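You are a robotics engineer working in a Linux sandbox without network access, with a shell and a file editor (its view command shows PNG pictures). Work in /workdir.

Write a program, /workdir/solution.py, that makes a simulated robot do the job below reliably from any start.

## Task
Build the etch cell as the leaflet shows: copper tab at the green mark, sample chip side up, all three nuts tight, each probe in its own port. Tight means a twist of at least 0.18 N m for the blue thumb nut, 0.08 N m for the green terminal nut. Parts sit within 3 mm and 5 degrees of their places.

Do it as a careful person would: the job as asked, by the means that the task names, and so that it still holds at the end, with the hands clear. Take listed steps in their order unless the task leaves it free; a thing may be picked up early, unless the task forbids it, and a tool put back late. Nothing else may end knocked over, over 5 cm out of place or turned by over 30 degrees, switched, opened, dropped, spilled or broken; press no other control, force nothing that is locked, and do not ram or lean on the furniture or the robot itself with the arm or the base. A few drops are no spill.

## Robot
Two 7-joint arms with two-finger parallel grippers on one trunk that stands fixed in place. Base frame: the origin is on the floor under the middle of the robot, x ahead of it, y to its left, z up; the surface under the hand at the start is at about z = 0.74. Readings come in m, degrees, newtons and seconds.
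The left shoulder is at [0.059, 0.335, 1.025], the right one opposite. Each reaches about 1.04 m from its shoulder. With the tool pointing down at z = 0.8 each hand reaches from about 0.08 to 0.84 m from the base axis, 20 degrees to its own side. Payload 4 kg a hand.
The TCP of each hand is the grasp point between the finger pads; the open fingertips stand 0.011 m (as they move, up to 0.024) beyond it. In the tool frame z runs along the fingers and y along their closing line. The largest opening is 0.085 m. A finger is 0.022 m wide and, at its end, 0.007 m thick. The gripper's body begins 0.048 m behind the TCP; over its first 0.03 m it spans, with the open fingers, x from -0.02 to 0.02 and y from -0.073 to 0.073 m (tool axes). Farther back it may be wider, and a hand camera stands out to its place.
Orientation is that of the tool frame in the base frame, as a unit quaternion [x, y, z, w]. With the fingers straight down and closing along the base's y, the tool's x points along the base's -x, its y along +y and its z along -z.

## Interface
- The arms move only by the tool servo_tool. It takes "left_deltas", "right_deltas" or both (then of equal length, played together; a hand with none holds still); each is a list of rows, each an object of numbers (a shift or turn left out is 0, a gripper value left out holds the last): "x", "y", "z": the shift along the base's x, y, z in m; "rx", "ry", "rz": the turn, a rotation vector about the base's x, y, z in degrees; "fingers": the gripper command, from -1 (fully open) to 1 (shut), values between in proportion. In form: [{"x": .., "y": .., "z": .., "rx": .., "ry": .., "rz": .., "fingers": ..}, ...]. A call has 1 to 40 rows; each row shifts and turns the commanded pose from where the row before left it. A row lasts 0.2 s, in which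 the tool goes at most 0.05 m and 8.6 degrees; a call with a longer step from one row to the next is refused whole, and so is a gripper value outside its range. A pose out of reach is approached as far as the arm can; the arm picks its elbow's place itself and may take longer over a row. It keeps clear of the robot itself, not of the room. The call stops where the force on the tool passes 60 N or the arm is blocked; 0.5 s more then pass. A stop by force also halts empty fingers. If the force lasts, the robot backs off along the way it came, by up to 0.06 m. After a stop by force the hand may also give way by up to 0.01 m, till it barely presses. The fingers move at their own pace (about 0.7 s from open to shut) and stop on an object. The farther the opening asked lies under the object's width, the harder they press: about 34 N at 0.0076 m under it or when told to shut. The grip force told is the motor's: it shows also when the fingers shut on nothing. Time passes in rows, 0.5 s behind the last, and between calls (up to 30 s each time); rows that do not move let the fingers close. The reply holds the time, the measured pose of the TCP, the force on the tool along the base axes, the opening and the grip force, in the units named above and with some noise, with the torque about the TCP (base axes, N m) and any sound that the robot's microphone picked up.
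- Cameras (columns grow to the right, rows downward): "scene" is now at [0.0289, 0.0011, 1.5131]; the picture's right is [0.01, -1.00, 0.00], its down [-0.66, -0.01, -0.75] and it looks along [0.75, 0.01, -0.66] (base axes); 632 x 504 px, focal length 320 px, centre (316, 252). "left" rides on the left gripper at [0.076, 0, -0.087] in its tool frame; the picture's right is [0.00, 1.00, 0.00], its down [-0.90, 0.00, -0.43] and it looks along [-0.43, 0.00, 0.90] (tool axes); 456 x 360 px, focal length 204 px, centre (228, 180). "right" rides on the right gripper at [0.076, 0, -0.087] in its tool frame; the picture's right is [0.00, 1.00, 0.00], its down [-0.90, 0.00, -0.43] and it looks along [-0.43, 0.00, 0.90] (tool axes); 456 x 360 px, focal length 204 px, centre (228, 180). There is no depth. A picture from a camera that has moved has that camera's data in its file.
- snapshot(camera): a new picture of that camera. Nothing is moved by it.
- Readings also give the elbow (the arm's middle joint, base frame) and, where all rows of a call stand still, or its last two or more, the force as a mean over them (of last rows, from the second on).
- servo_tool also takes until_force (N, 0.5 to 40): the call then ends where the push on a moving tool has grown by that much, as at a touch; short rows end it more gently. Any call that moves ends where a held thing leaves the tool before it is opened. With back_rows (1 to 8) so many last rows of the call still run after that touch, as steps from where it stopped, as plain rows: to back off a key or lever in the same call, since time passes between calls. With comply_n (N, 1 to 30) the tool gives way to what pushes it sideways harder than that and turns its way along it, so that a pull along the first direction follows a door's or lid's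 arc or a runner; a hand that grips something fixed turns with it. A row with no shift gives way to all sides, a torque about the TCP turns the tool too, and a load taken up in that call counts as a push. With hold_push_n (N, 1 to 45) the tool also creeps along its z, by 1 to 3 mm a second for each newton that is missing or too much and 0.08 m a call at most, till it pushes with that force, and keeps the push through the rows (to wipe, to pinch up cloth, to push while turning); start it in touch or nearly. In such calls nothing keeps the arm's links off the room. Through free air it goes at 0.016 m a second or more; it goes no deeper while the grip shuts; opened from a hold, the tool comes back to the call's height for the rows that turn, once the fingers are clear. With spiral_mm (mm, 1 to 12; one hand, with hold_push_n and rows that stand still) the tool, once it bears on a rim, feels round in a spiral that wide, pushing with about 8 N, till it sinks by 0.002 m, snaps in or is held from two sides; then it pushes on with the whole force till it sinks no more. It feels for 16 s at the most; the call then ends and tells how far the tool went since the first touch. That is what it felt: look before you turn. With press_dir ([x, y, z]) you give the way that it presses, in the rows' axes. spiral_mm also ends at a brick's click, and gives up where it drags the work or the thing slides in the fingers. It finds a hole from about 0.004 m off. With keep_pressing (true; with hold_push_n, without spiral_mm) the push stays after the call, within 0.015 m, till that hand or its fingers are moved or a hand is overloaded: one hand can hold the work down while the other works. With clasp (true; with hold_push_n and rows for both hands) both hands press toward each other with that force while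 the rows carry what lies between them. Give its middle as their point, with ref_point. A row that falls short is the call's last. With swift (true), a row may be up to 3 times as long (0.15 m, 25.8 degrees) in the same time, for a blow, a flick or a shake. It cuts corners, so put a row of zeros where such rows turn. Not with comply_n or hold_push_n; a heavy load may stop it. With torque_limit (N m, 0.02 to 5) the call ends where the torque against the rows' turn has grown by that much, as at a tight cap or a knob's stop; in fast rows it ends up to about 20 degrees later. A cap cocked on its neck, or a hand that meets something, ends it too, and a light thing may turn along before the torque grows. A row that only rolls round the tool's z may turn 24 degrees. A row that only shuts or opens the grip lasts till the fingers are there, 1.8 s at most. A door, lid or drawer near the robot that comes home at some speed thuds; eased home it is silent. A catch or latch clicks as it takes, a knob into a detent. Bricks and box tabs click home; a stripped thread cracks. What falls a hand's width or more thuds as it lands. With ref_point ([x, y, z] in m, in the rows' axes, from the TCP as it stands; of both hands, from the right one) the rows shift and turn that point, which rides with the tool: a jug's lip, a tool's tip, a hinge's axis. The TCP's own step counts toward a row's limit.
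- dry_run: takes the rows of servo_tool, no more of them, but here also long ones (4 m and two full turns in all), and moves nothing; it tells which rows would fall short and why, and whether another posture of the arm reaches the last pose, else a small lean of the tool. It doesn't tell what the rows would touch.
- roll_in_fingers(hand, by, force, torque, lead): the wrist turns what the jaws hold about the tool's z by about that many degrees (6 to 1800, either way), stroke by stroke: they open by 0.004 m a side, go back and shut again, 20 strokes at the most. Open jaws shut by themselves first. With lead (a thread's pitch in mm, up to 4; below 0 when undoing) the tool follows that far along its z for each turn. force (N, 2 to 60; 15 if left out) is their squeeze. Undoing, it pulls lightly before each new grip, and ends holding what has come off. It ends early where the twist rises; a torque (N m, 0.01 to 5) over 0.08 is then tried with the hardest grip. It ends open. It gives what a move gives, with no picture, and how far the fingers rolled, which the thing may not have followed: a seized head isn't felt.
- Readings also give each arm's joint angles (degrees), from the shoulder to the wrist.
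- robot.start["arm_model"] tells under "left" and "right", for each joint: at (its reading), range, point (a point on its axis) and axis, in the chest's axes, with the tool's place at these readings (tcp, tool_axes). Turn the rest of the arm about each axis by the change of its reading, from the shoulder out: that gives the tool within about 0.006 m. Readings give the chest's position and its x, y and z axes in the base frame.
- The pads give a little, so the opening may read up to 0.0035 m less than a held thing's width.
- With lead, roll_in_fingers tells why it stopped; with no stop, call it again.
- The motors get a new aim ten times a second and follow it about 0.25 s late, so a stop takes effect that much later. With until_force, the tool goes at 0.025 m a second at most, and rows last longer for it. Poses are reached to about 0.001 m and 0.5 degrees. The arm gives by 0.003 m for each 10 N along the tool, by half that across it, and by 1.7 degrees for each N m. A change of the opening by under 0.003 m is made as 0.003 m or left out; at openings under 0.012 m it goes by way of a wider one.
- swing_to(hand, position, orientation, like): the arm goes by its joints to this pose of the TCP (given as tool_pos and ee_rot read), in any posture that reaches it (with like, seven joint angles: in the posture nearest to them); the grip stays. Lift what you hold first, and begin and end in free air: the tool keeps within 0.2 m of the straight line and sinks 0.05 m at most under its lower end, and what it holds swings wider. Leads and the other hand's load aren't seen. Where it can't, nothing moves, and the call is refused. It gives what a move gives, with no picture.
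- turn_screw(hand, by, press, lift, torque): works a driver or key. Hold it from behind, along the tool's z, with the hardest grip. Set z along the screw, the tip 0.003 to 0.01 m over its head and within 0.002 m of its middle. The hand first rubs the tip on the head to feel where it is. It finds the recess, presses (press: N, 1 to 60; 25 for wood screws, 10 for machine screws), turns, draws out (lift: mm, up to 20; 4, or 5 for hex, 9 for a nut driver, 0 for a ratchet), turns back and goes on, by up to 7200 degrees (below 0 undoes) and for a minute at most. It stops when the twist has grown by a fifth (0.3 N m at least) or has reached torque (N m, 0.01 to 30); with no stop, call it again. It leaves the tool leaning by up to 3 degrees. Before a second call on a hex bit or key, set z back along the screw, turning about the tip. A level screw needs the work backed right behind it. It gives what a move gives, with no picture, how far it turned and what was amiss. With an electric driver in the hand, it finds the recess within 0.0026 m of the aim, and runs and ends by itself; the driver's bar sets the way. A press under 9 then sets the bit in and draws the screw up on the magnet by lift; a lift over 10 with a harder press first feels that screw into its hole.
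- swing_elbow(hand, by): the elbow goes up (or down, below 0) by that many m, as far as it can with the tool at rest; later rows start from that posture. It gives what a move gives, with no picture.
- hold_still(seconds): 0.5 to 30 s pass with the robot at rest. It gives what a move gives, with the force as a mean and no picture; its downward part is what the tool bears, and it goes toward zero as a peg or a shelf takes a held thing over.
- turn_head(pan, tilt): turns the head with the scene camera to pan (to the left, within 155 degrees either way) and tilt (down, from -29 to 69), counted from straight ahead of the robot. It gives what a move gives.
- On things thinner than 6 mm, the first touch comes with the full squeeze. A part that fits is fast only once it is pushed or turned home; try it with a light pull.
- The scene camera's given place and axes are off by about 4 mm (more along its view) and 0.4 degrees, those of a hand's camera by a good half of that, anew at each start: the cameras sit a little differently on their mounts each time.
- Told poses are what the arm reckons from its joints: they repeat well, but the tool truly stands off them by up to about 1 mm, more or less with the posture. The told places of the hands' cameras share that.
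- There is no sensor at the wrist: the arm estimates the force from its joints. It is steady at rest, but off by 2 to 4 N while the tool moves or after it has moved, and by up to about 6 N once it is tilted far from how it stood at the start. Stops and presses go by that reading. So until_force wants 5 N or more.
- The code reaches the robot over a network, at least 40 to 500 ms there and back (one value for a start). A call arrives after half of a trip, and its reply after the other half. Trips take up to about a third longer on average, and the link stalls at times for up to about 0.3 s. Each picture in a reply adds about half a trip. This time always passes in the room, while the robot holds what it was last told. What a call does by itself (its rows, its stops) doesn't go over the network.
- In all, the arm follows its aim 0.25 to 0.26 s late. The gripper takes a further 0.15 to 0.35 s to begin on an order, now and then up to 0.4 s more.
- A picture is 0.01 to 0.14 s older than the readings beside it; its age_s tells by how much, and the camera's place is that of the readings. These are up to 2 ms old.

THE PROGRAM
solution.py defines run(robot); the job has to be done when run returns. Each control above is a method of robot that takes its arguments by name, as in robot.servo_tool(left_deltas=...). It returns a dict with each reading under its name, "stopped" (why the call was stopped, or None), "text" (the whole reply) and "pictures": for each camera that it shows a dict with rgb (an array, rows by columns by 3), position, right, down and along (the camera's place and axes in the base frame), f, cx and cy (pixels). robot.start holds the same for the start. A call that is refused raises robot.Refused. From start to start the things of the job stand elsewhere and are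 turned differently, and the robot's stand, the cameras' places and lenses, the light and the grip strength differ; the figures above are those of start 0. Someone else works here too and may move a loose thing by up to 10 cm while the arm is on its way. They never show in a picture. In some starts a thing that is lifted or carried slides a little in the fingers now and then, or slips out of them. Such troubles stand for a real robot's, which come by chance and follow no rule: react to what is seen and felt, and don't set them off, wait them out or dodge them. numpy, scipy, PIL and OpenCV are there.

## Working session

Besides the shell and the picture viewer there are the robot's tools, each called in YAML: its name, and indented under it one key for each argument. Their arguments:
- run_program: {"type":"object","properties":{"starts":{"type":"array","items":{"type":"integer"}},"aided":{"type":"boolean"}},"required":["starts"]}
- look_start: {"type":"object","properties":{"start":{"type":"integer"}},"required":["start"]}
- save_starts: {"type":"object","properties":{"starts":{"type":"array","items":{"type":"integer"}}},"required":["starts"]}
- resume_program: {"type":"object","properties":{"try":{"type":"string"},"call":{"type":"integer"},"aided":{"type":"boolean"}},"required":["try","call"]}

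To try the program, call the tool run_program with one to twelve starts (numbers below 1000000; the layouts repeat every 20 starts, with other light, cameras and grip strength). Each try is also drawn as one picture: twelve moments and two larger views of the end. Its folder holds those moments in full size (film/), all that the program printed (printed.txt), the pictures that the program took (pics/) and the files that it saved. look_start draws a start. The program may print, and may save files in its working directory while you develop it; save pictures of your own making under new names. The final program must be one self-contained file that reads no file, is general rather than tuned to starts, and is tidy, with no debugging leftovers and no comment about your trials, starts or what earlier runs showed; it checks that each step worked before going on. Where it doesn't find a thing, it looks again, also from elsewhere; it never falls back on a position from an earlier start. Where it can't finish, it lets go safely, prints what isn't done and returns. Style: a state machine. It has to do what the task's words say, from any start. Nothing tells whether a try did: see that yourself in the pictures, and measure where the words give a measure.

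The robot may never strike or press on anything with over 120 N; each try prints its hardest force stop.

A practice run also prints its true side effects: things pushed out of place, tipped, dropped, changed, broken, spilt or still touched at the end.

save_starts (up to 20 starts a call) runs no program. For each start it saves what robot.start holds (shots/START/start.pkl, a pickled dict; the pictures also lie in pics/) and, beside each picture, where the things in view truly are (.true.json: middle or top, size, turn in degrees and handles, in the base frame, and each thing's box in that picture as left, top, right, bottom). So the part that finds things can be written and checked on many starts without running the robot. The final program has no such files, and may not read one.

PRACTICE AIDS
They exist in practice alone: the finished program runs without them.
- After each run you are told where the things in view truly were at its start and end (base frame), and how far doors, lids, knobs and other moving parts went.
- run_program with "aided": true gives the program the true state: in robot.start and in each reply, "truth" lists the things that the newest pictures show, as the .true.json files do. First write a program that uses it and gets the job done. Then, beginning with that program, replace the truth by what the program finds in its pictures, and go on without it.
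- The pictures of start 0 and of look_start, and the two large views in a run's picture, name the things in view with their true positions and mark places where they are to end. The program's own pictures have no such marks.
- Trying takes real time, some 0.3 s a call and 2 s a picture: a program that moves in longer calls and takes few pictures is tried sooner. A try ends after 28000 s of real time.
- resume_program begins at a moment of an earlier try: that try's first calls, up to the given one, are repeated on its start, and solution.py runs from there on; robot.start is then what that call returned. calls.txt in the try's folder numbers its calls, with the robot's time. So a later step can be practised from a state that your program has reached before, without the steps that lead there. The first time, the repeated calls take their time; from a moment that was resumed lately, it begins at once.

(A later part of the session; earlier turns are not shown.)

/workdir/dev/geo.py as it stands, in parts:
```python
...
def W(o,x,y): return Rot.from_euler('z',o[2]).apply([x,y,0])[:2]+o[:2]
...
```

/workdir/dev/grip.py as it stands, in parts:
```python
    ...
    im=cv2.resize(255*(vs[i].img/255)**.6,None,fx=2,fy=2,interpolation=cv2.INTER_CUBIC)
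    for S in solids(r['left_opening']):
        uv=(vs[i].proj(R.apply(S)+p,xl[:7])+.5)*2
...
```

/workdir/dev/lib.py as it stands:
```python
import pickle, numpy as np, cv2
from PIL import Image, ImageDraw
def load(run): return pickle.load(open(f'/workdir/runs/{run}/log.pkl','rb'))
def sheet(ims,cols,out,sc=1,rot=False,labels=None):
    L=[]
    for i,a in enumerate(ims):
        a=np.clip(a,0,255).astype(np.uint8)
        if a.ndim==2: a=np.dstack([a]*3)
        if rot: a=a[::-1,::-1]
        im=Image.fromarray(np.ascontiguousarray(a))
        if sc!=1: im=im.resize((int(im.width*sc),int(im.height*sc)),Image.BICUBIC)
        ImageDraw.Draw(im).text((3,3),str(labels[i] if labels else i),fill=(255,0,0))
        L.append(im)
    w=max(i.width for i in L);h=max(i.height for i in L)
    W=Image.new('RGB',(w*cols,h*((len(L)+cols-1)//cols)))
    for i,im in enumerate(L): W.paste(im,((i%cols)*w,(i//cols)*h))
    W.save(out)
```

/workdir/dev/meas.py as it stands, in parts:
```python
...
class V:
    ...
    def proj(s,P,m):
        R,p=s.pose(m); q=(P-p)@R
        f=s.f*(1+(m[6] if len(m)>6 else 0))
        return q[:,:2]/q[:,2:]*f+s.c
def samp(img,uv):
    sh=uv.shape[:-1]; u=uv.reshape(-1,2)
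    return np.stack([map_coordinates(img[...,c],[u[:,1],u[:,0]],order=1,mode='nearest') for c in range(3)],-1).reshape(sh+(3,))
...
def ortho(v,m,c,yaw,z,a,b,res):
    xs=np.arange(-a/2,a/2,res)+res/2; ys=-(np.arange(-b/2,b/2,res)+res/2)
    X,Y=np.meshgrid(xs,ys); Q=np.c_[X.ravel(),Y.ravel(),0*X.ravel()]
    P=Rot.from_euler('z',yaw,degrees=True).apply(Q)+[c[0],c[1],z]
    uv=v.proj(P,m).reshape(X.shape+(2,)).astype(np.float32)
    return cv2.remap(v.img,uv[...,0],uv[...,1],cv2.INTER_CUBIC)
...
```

View /workdir/pics/m.png

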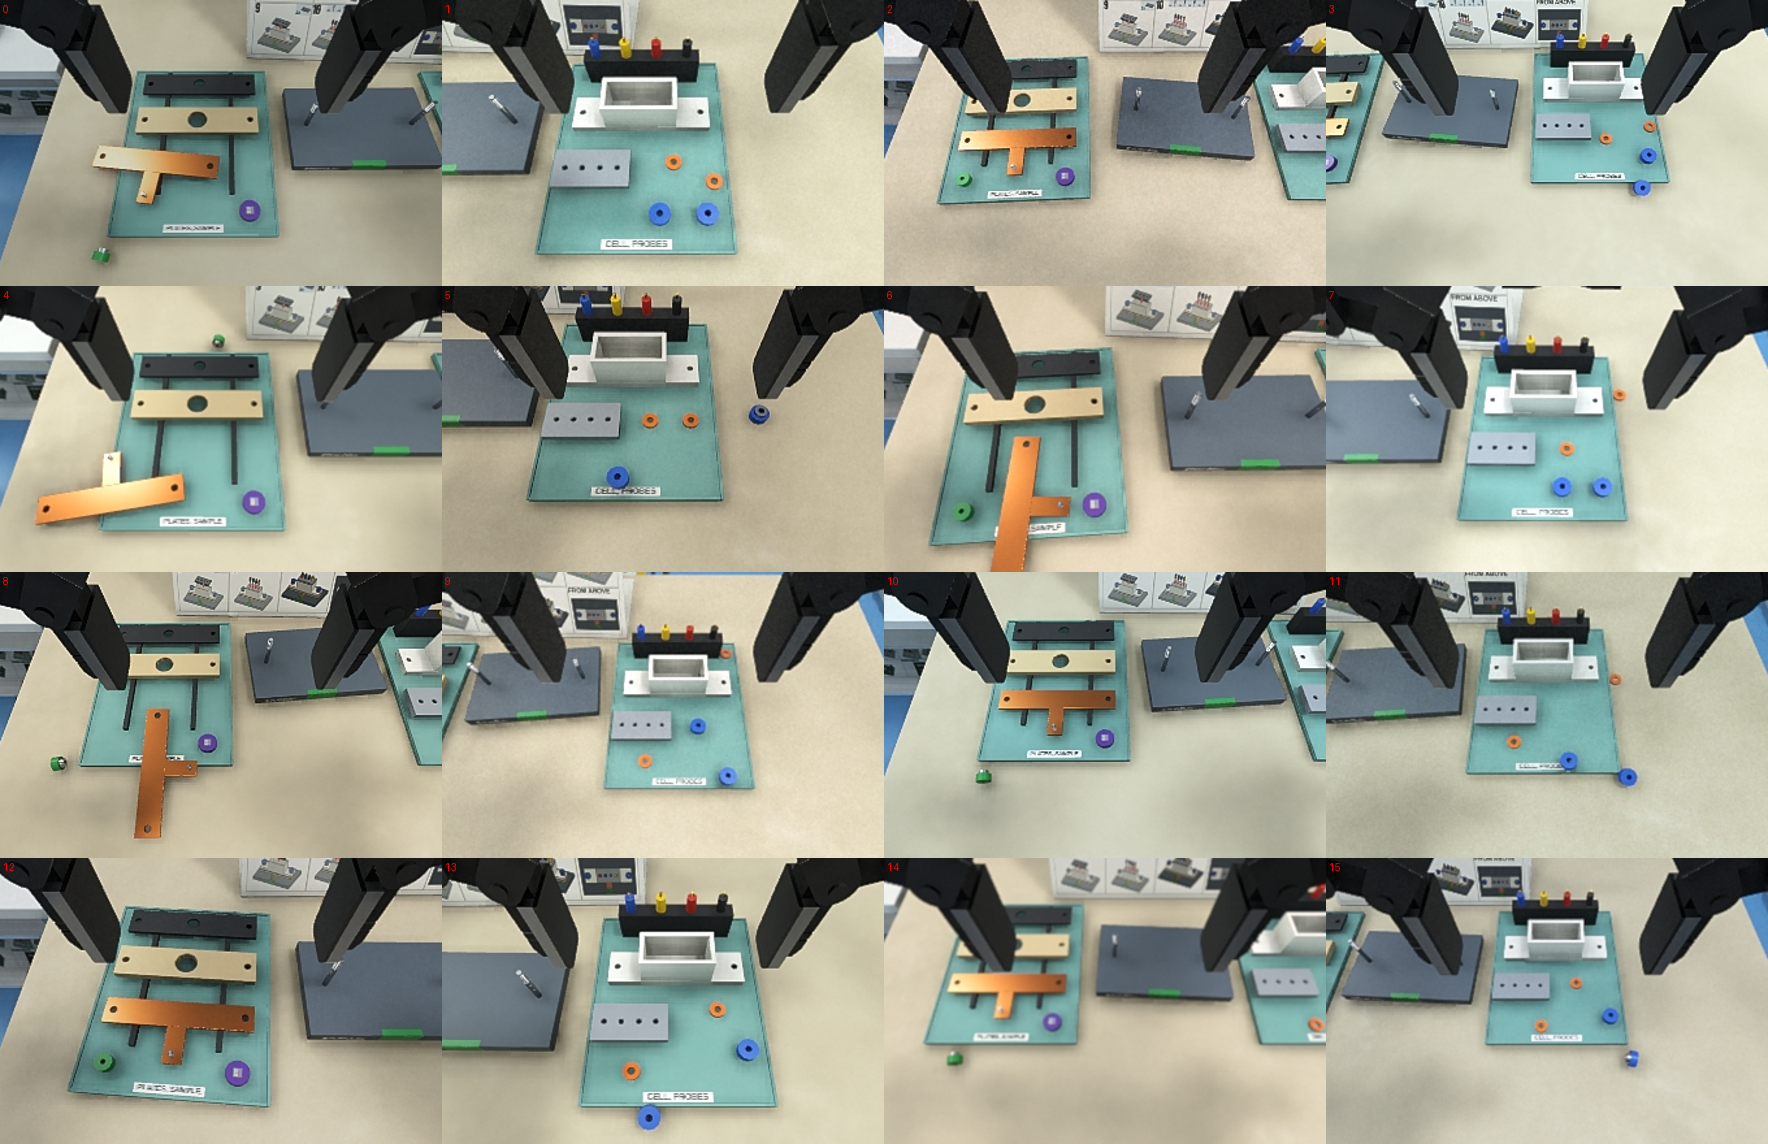

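```bash
cd /workdir/dev; cat > geo2.py <<'E'
from geo import *
ml=xl[:7]; mr=xr[:7]
def vert(v,m,c,yaw,a,z0,z1,res):
    xs=np.arange(-a/2,a/2,res)+res/2; zs=np.arange(z1,z0,-res)-res/2
    X,Z=np.meshgrid(xs,zs); P=np.c_[c[0]+X.ravel()*np.cos(np.radians(yaw)),c[1]+X.ravel()*np.sin(np.radians(yaw)),Z.ravel()]
    uv=v.proj(P,m).reshape(X.shape+(2,)).astype(np.float32)
    return cv2.remap(v.img,uv[...,0],uv[...,1],cv2.INTER_CUBIC)
def grid(im,n):
    im=255*(np.clip(im,0,255)/255)**.7
    h,w=im.shape[:2]
    im[::n,::4]=(255,0,0); im[::4,(w//2)%n::n]=(255,0,0); im[::2,w//2]=(255,255,0); return im
be=xl[7:13]; tc=W(be,0,-0.032); print(tc)
ims=[grid(ortho(vs[0],ml,tc,-88.16,0.756,.28,.34,.0005)[20:],40),grid(ortho(vs[4],ml,tc,-88.16,0.750,.28,.34,.0005)[20:],40),grid(ortho(vs[28],mr,(.64,-.245),-90,0.750,.28,.34,.0005)[20:],40)]
sheet(ims,3,'../pics/m.png')
ims=[grid(vert(vs[42],mr,(.761,-.245),-90,.2,.78,.84,.00025),20),grid(vert(vs[42],mr,(.749,-.245),-90,.2,.78,.84,.00025),20),
 grid(vert(vs[19],ml,W(be,0,-.101-.034),-88.16,.2,.74,.78,.00025),20),grid(vert(vs[19],ml,W(be,0,-.101+.006),-88.16,.2,.74,.78,.00025),20),
 grid(vert(vs[41],mr,(.529,-.285),-90,.2,.74,.78,.00025),20),grid(vert(vs[40],mr,(.594-.026,-.183),-90,.2,.74,.78,.00025),20),grid(vert(vs[40],mr,(.594-.0195,-.183),-90,.2,.74,.78,.00025),20),grid(vert(vs[19],ml,W(be,0,-.182),-88.16,.2,.73,.77,.00025),20)]
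sheet(ims,2,'../pics/m2.png')
import json
def ld(n):
    j=json.load(open(f'../runs/003_start0/pics/{n}.json')); j['rgb']=np.array(Image.open(f'../runs/003_start0/pics/{n}.png').convert('RGB')); return V(j)
def ray(v,u,w): return v.p0, v.R0@np.array([(u-v.c[0])/v.f,(w-v.c[1])/v.f,1])
def tri(obs):
    A=0;b=0
    for n,(x,y) in obs:
        p,d=ray(ld(n),456-x/1.3,360-y/1.3); d=d/np.linalg.norm(d); M=np.eye(3)-np.outer(d,d); A=A+M;b=b+M@p
    return np.linalg.solve(A,b).round(3)
print('leaflet top right',tri([('008_left',(1075-592,177)),('010_left',(1568-1184,179)),('017_left',(1570-1184,574-468))]),'bottom right',tri([('022_left',(1158-592,1319-936)),('024_left',(1604-1184,1319-936))]),'top left',tri([('008_left',(662-592,177)),('006_left',(167,179))]))
E
python3 geo2.py
```

```text
[0.640208  0.3051672]
leaflet top right [ 0.977 -0.219  1.006] bottom right [ 0.829 -0.217  0.742] top left [0.977 0.203 1.006]
```

View /workdir/pics/m.png

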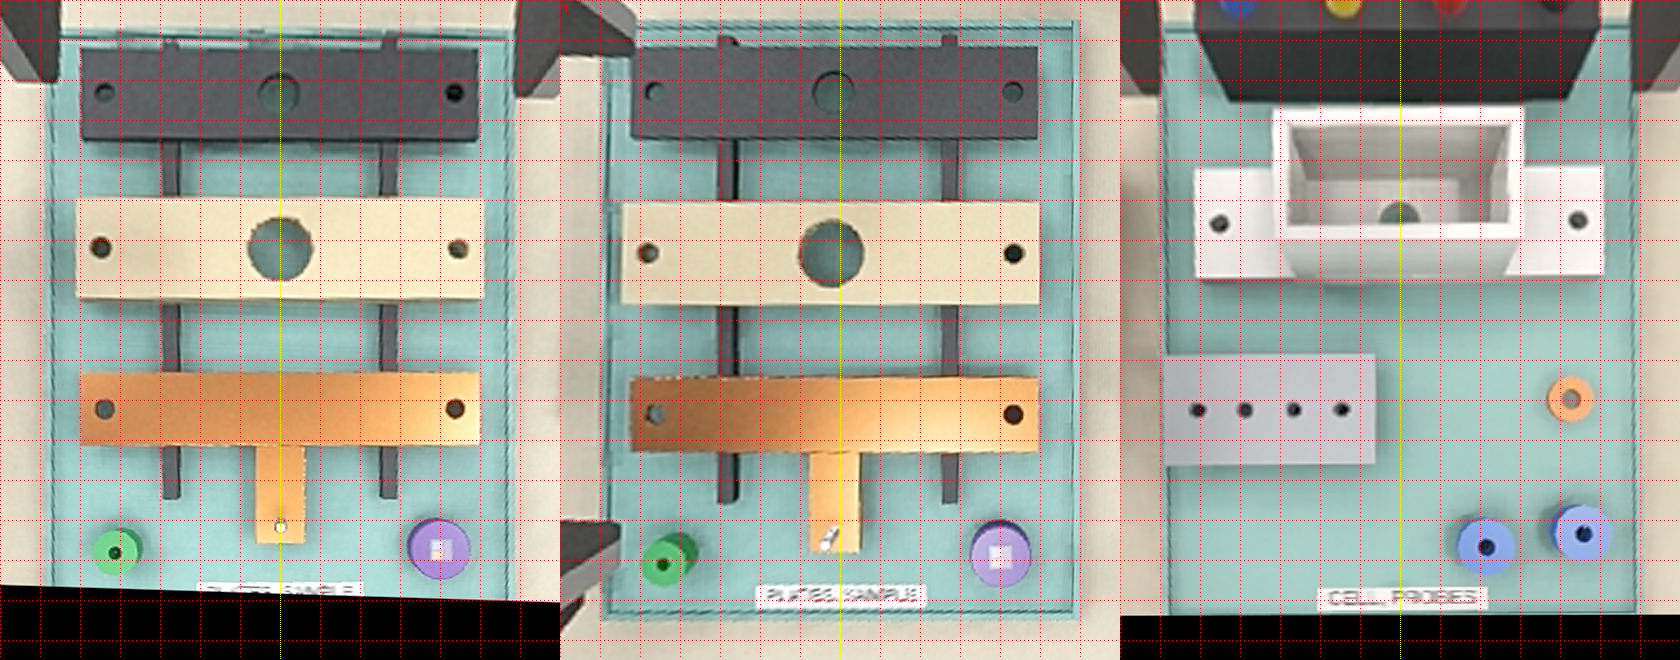

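View /workdir/pics/m2.png

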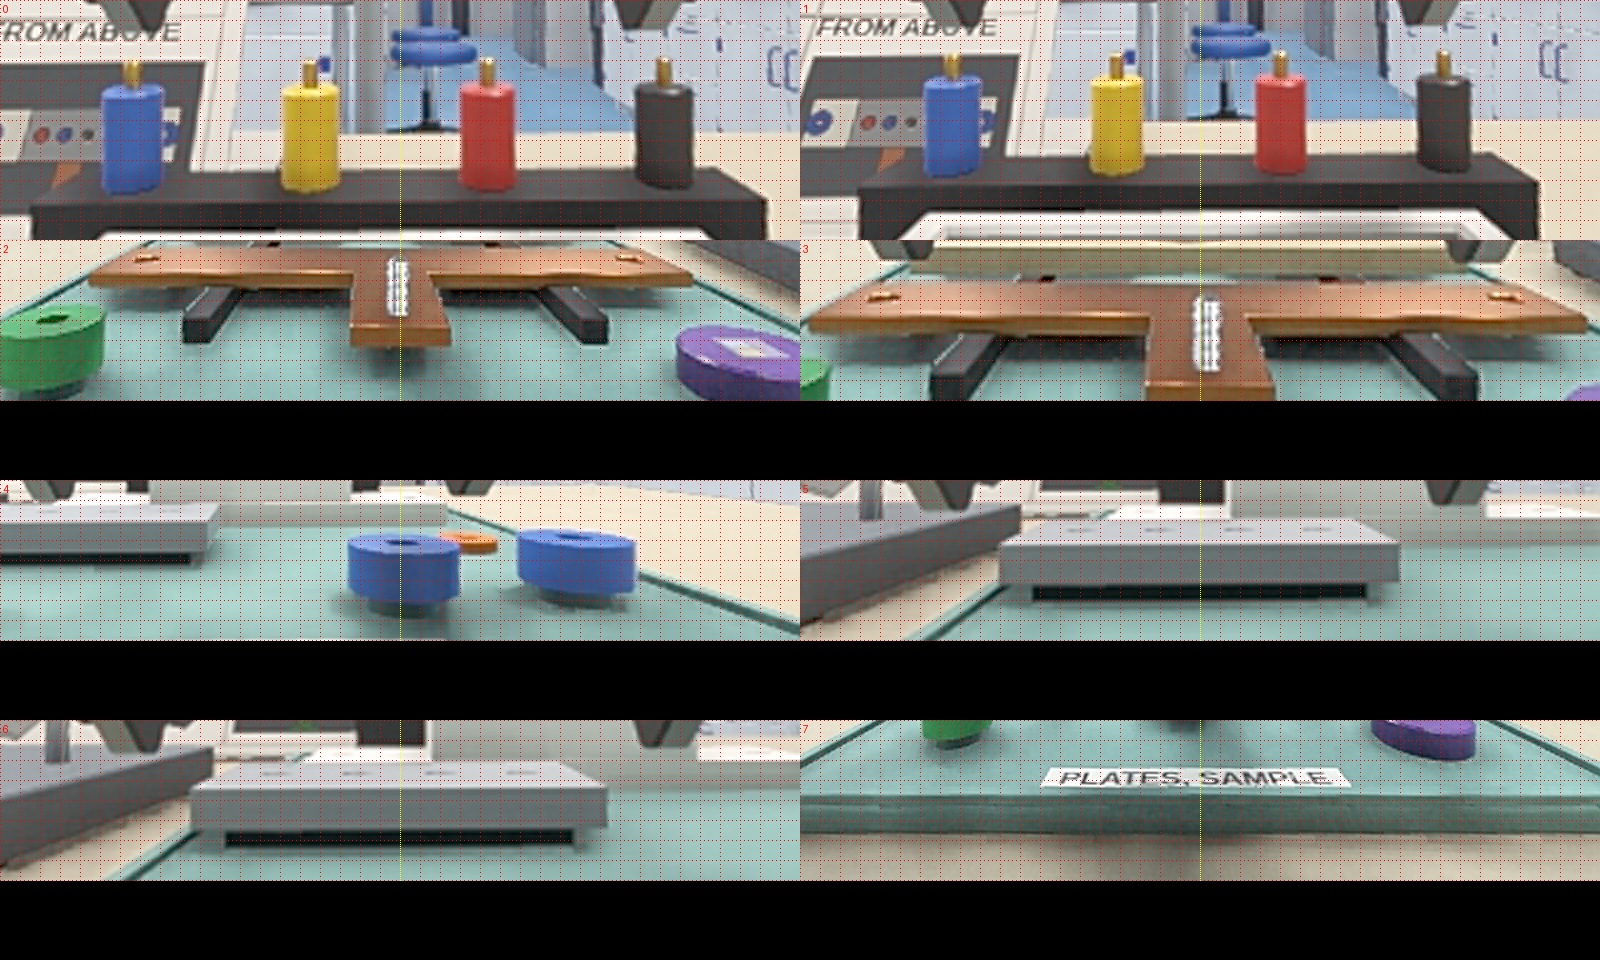

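```bash
cd /workdir
cd dev; cat > pads.py <<'E'
from meas import *
cal=pickle.load(open('cal.pkl','rb'))
def model(x):
    an,af,e,h=x[:4]; P=[];T=[]
    for s in(-1,1):
        for z in np.linspace(-.02,-.004,9): P.append([-af,s*h,e+z]);T.append([0,0,1])
        for u in np.linspace(-.008,.008,9): P.append([u,s*h,e]);T.append([1,0,0])
        for y in np.linspace(.002,.005,4): P.append([an,s*(h+y),e]);T.append([0,1,0])
    return np.array(P),np.array(T,float)
import meas
def edges2(v,P,T,m,L):
    uv=v.proj(P,m); t=v.proj(P+T*1e-4,m)-uv; t/=np.linalg.norm(t,axis=1)[:,None]; n=np.c_[-t[:,1],t[:,0]]
    s=np.arange(-L-1,L+1.01,.25)
    pr=sum(samp(v.img,uv[:,None]+n[:,None]*s[None,:,None]+t[:,None]*k) for k in(-1,0,1))/3
    g=np.linalg.norm(pr[:,6:]-pr[:,:-6],axis=2); s=s[3:-3]
    i=np.argmax(g[:,1:-1],1)+1; k=np.arange(len(i)); a,b,c=g[k,i-1],g[k,i],g[k,i+1]
    off=s[i]+.25*np.clip(.5*(a-c)/np.minimum(a-2*b+c,-1e-6),-1,1)
    return uv+n*off[:,None],n,(b>40)&(i>1)&(i<len(s)-2)
for run in cal:
    L=load(run)
    for hand,idx,m in(('left',range(0,21),cal[run][0][:7]),('right',range(28,40),cal[run][1][:7])):
        vs=[V(L[i]['pic']) for i in idx]
        for v in vs:
            v.R0=np.array([[0,1,0],[-.9027,0,-.4303],[-.4303,0,.9027]]).T; v.p0=np.array([.076,0,-.087])
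        x=np.array([.011,.011,.0105,.0425,0.0])
        for Lp in(4,2,2):
            P,T=model(x); obs=[edges2(v,P+[0,x[4],0],T,m,Lp) for v in vs]
            def f(x):
                P,T=model(x); return np.concatenate([((v.proj(P+[0,x[4],0],m)-e)*n).sum(1)[ok] for v,(e,n,ok) in zip(vs,obs)]+[[(x[0]-x[1])*0]])
            s=least_squares(f,x,loss='cauchy',f_scale=.3,x_scale=1e-3); x=s.x
        print(run,hand,np.round(x*1e3,2),np.median(abs(s.fun)).round(2),L[idx[0]]['r'][hand+'_opening'])
E
python3 pads.py
```

```text
004_start2 left [ 66.98 -64.58 -74.88   5.84   1.09] 0.1 0.0852
004_start2 right [-1513211.7   1826776.09  2240708.3    949455.43    64398.14] 0.06 0.0852
004_start7 left [ 63.37 -59.38 -68.57   8.22  -0.32] 0.13 0.0853
004_start7 right [  98.04 -307.91 -120.38   18.13   -0.6 ] 0.05 0.0853
```

```bash
cd /workdir/dev; sed -i 's/\[\[(x\[0\]-x\[1\])\*0\]\]/[[(x[3]-.0425)*1e6]]/; s/loss=.cauchy.,f_scale=.3/loss="soft_l1",f_scale=.3/' pads.py; python3 pads.py; python3 - <<'E'
from lib import *
L=load('004_start7'); L2=load('004_start2')
sheet([L[20]['pic']['rgb'][195:300,100:190],L[28]['pic']['rgb'][195:300,100:190],L2[20]['pic']['rgb'][195:300,100:190]],3,'../pics/m.png',6)
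E
```

```text
004_start2 left [ 9.76  9.65  9.3  42.5   0.23] 0.09 0.0852
004_start2 right [9.040e+00 1.061e+01 1.038e+01 4.250e+01 4.000e-02] 0.11 0.0852
004_start7 left [ 9.19 10.26 10.97 42.5  -0.12] 0.08 0.0853
004_start7 right [9.120e+00 1.017e+01 9.560e+00 4.250e+01 4.000e-02] 0.25 0.0853
```

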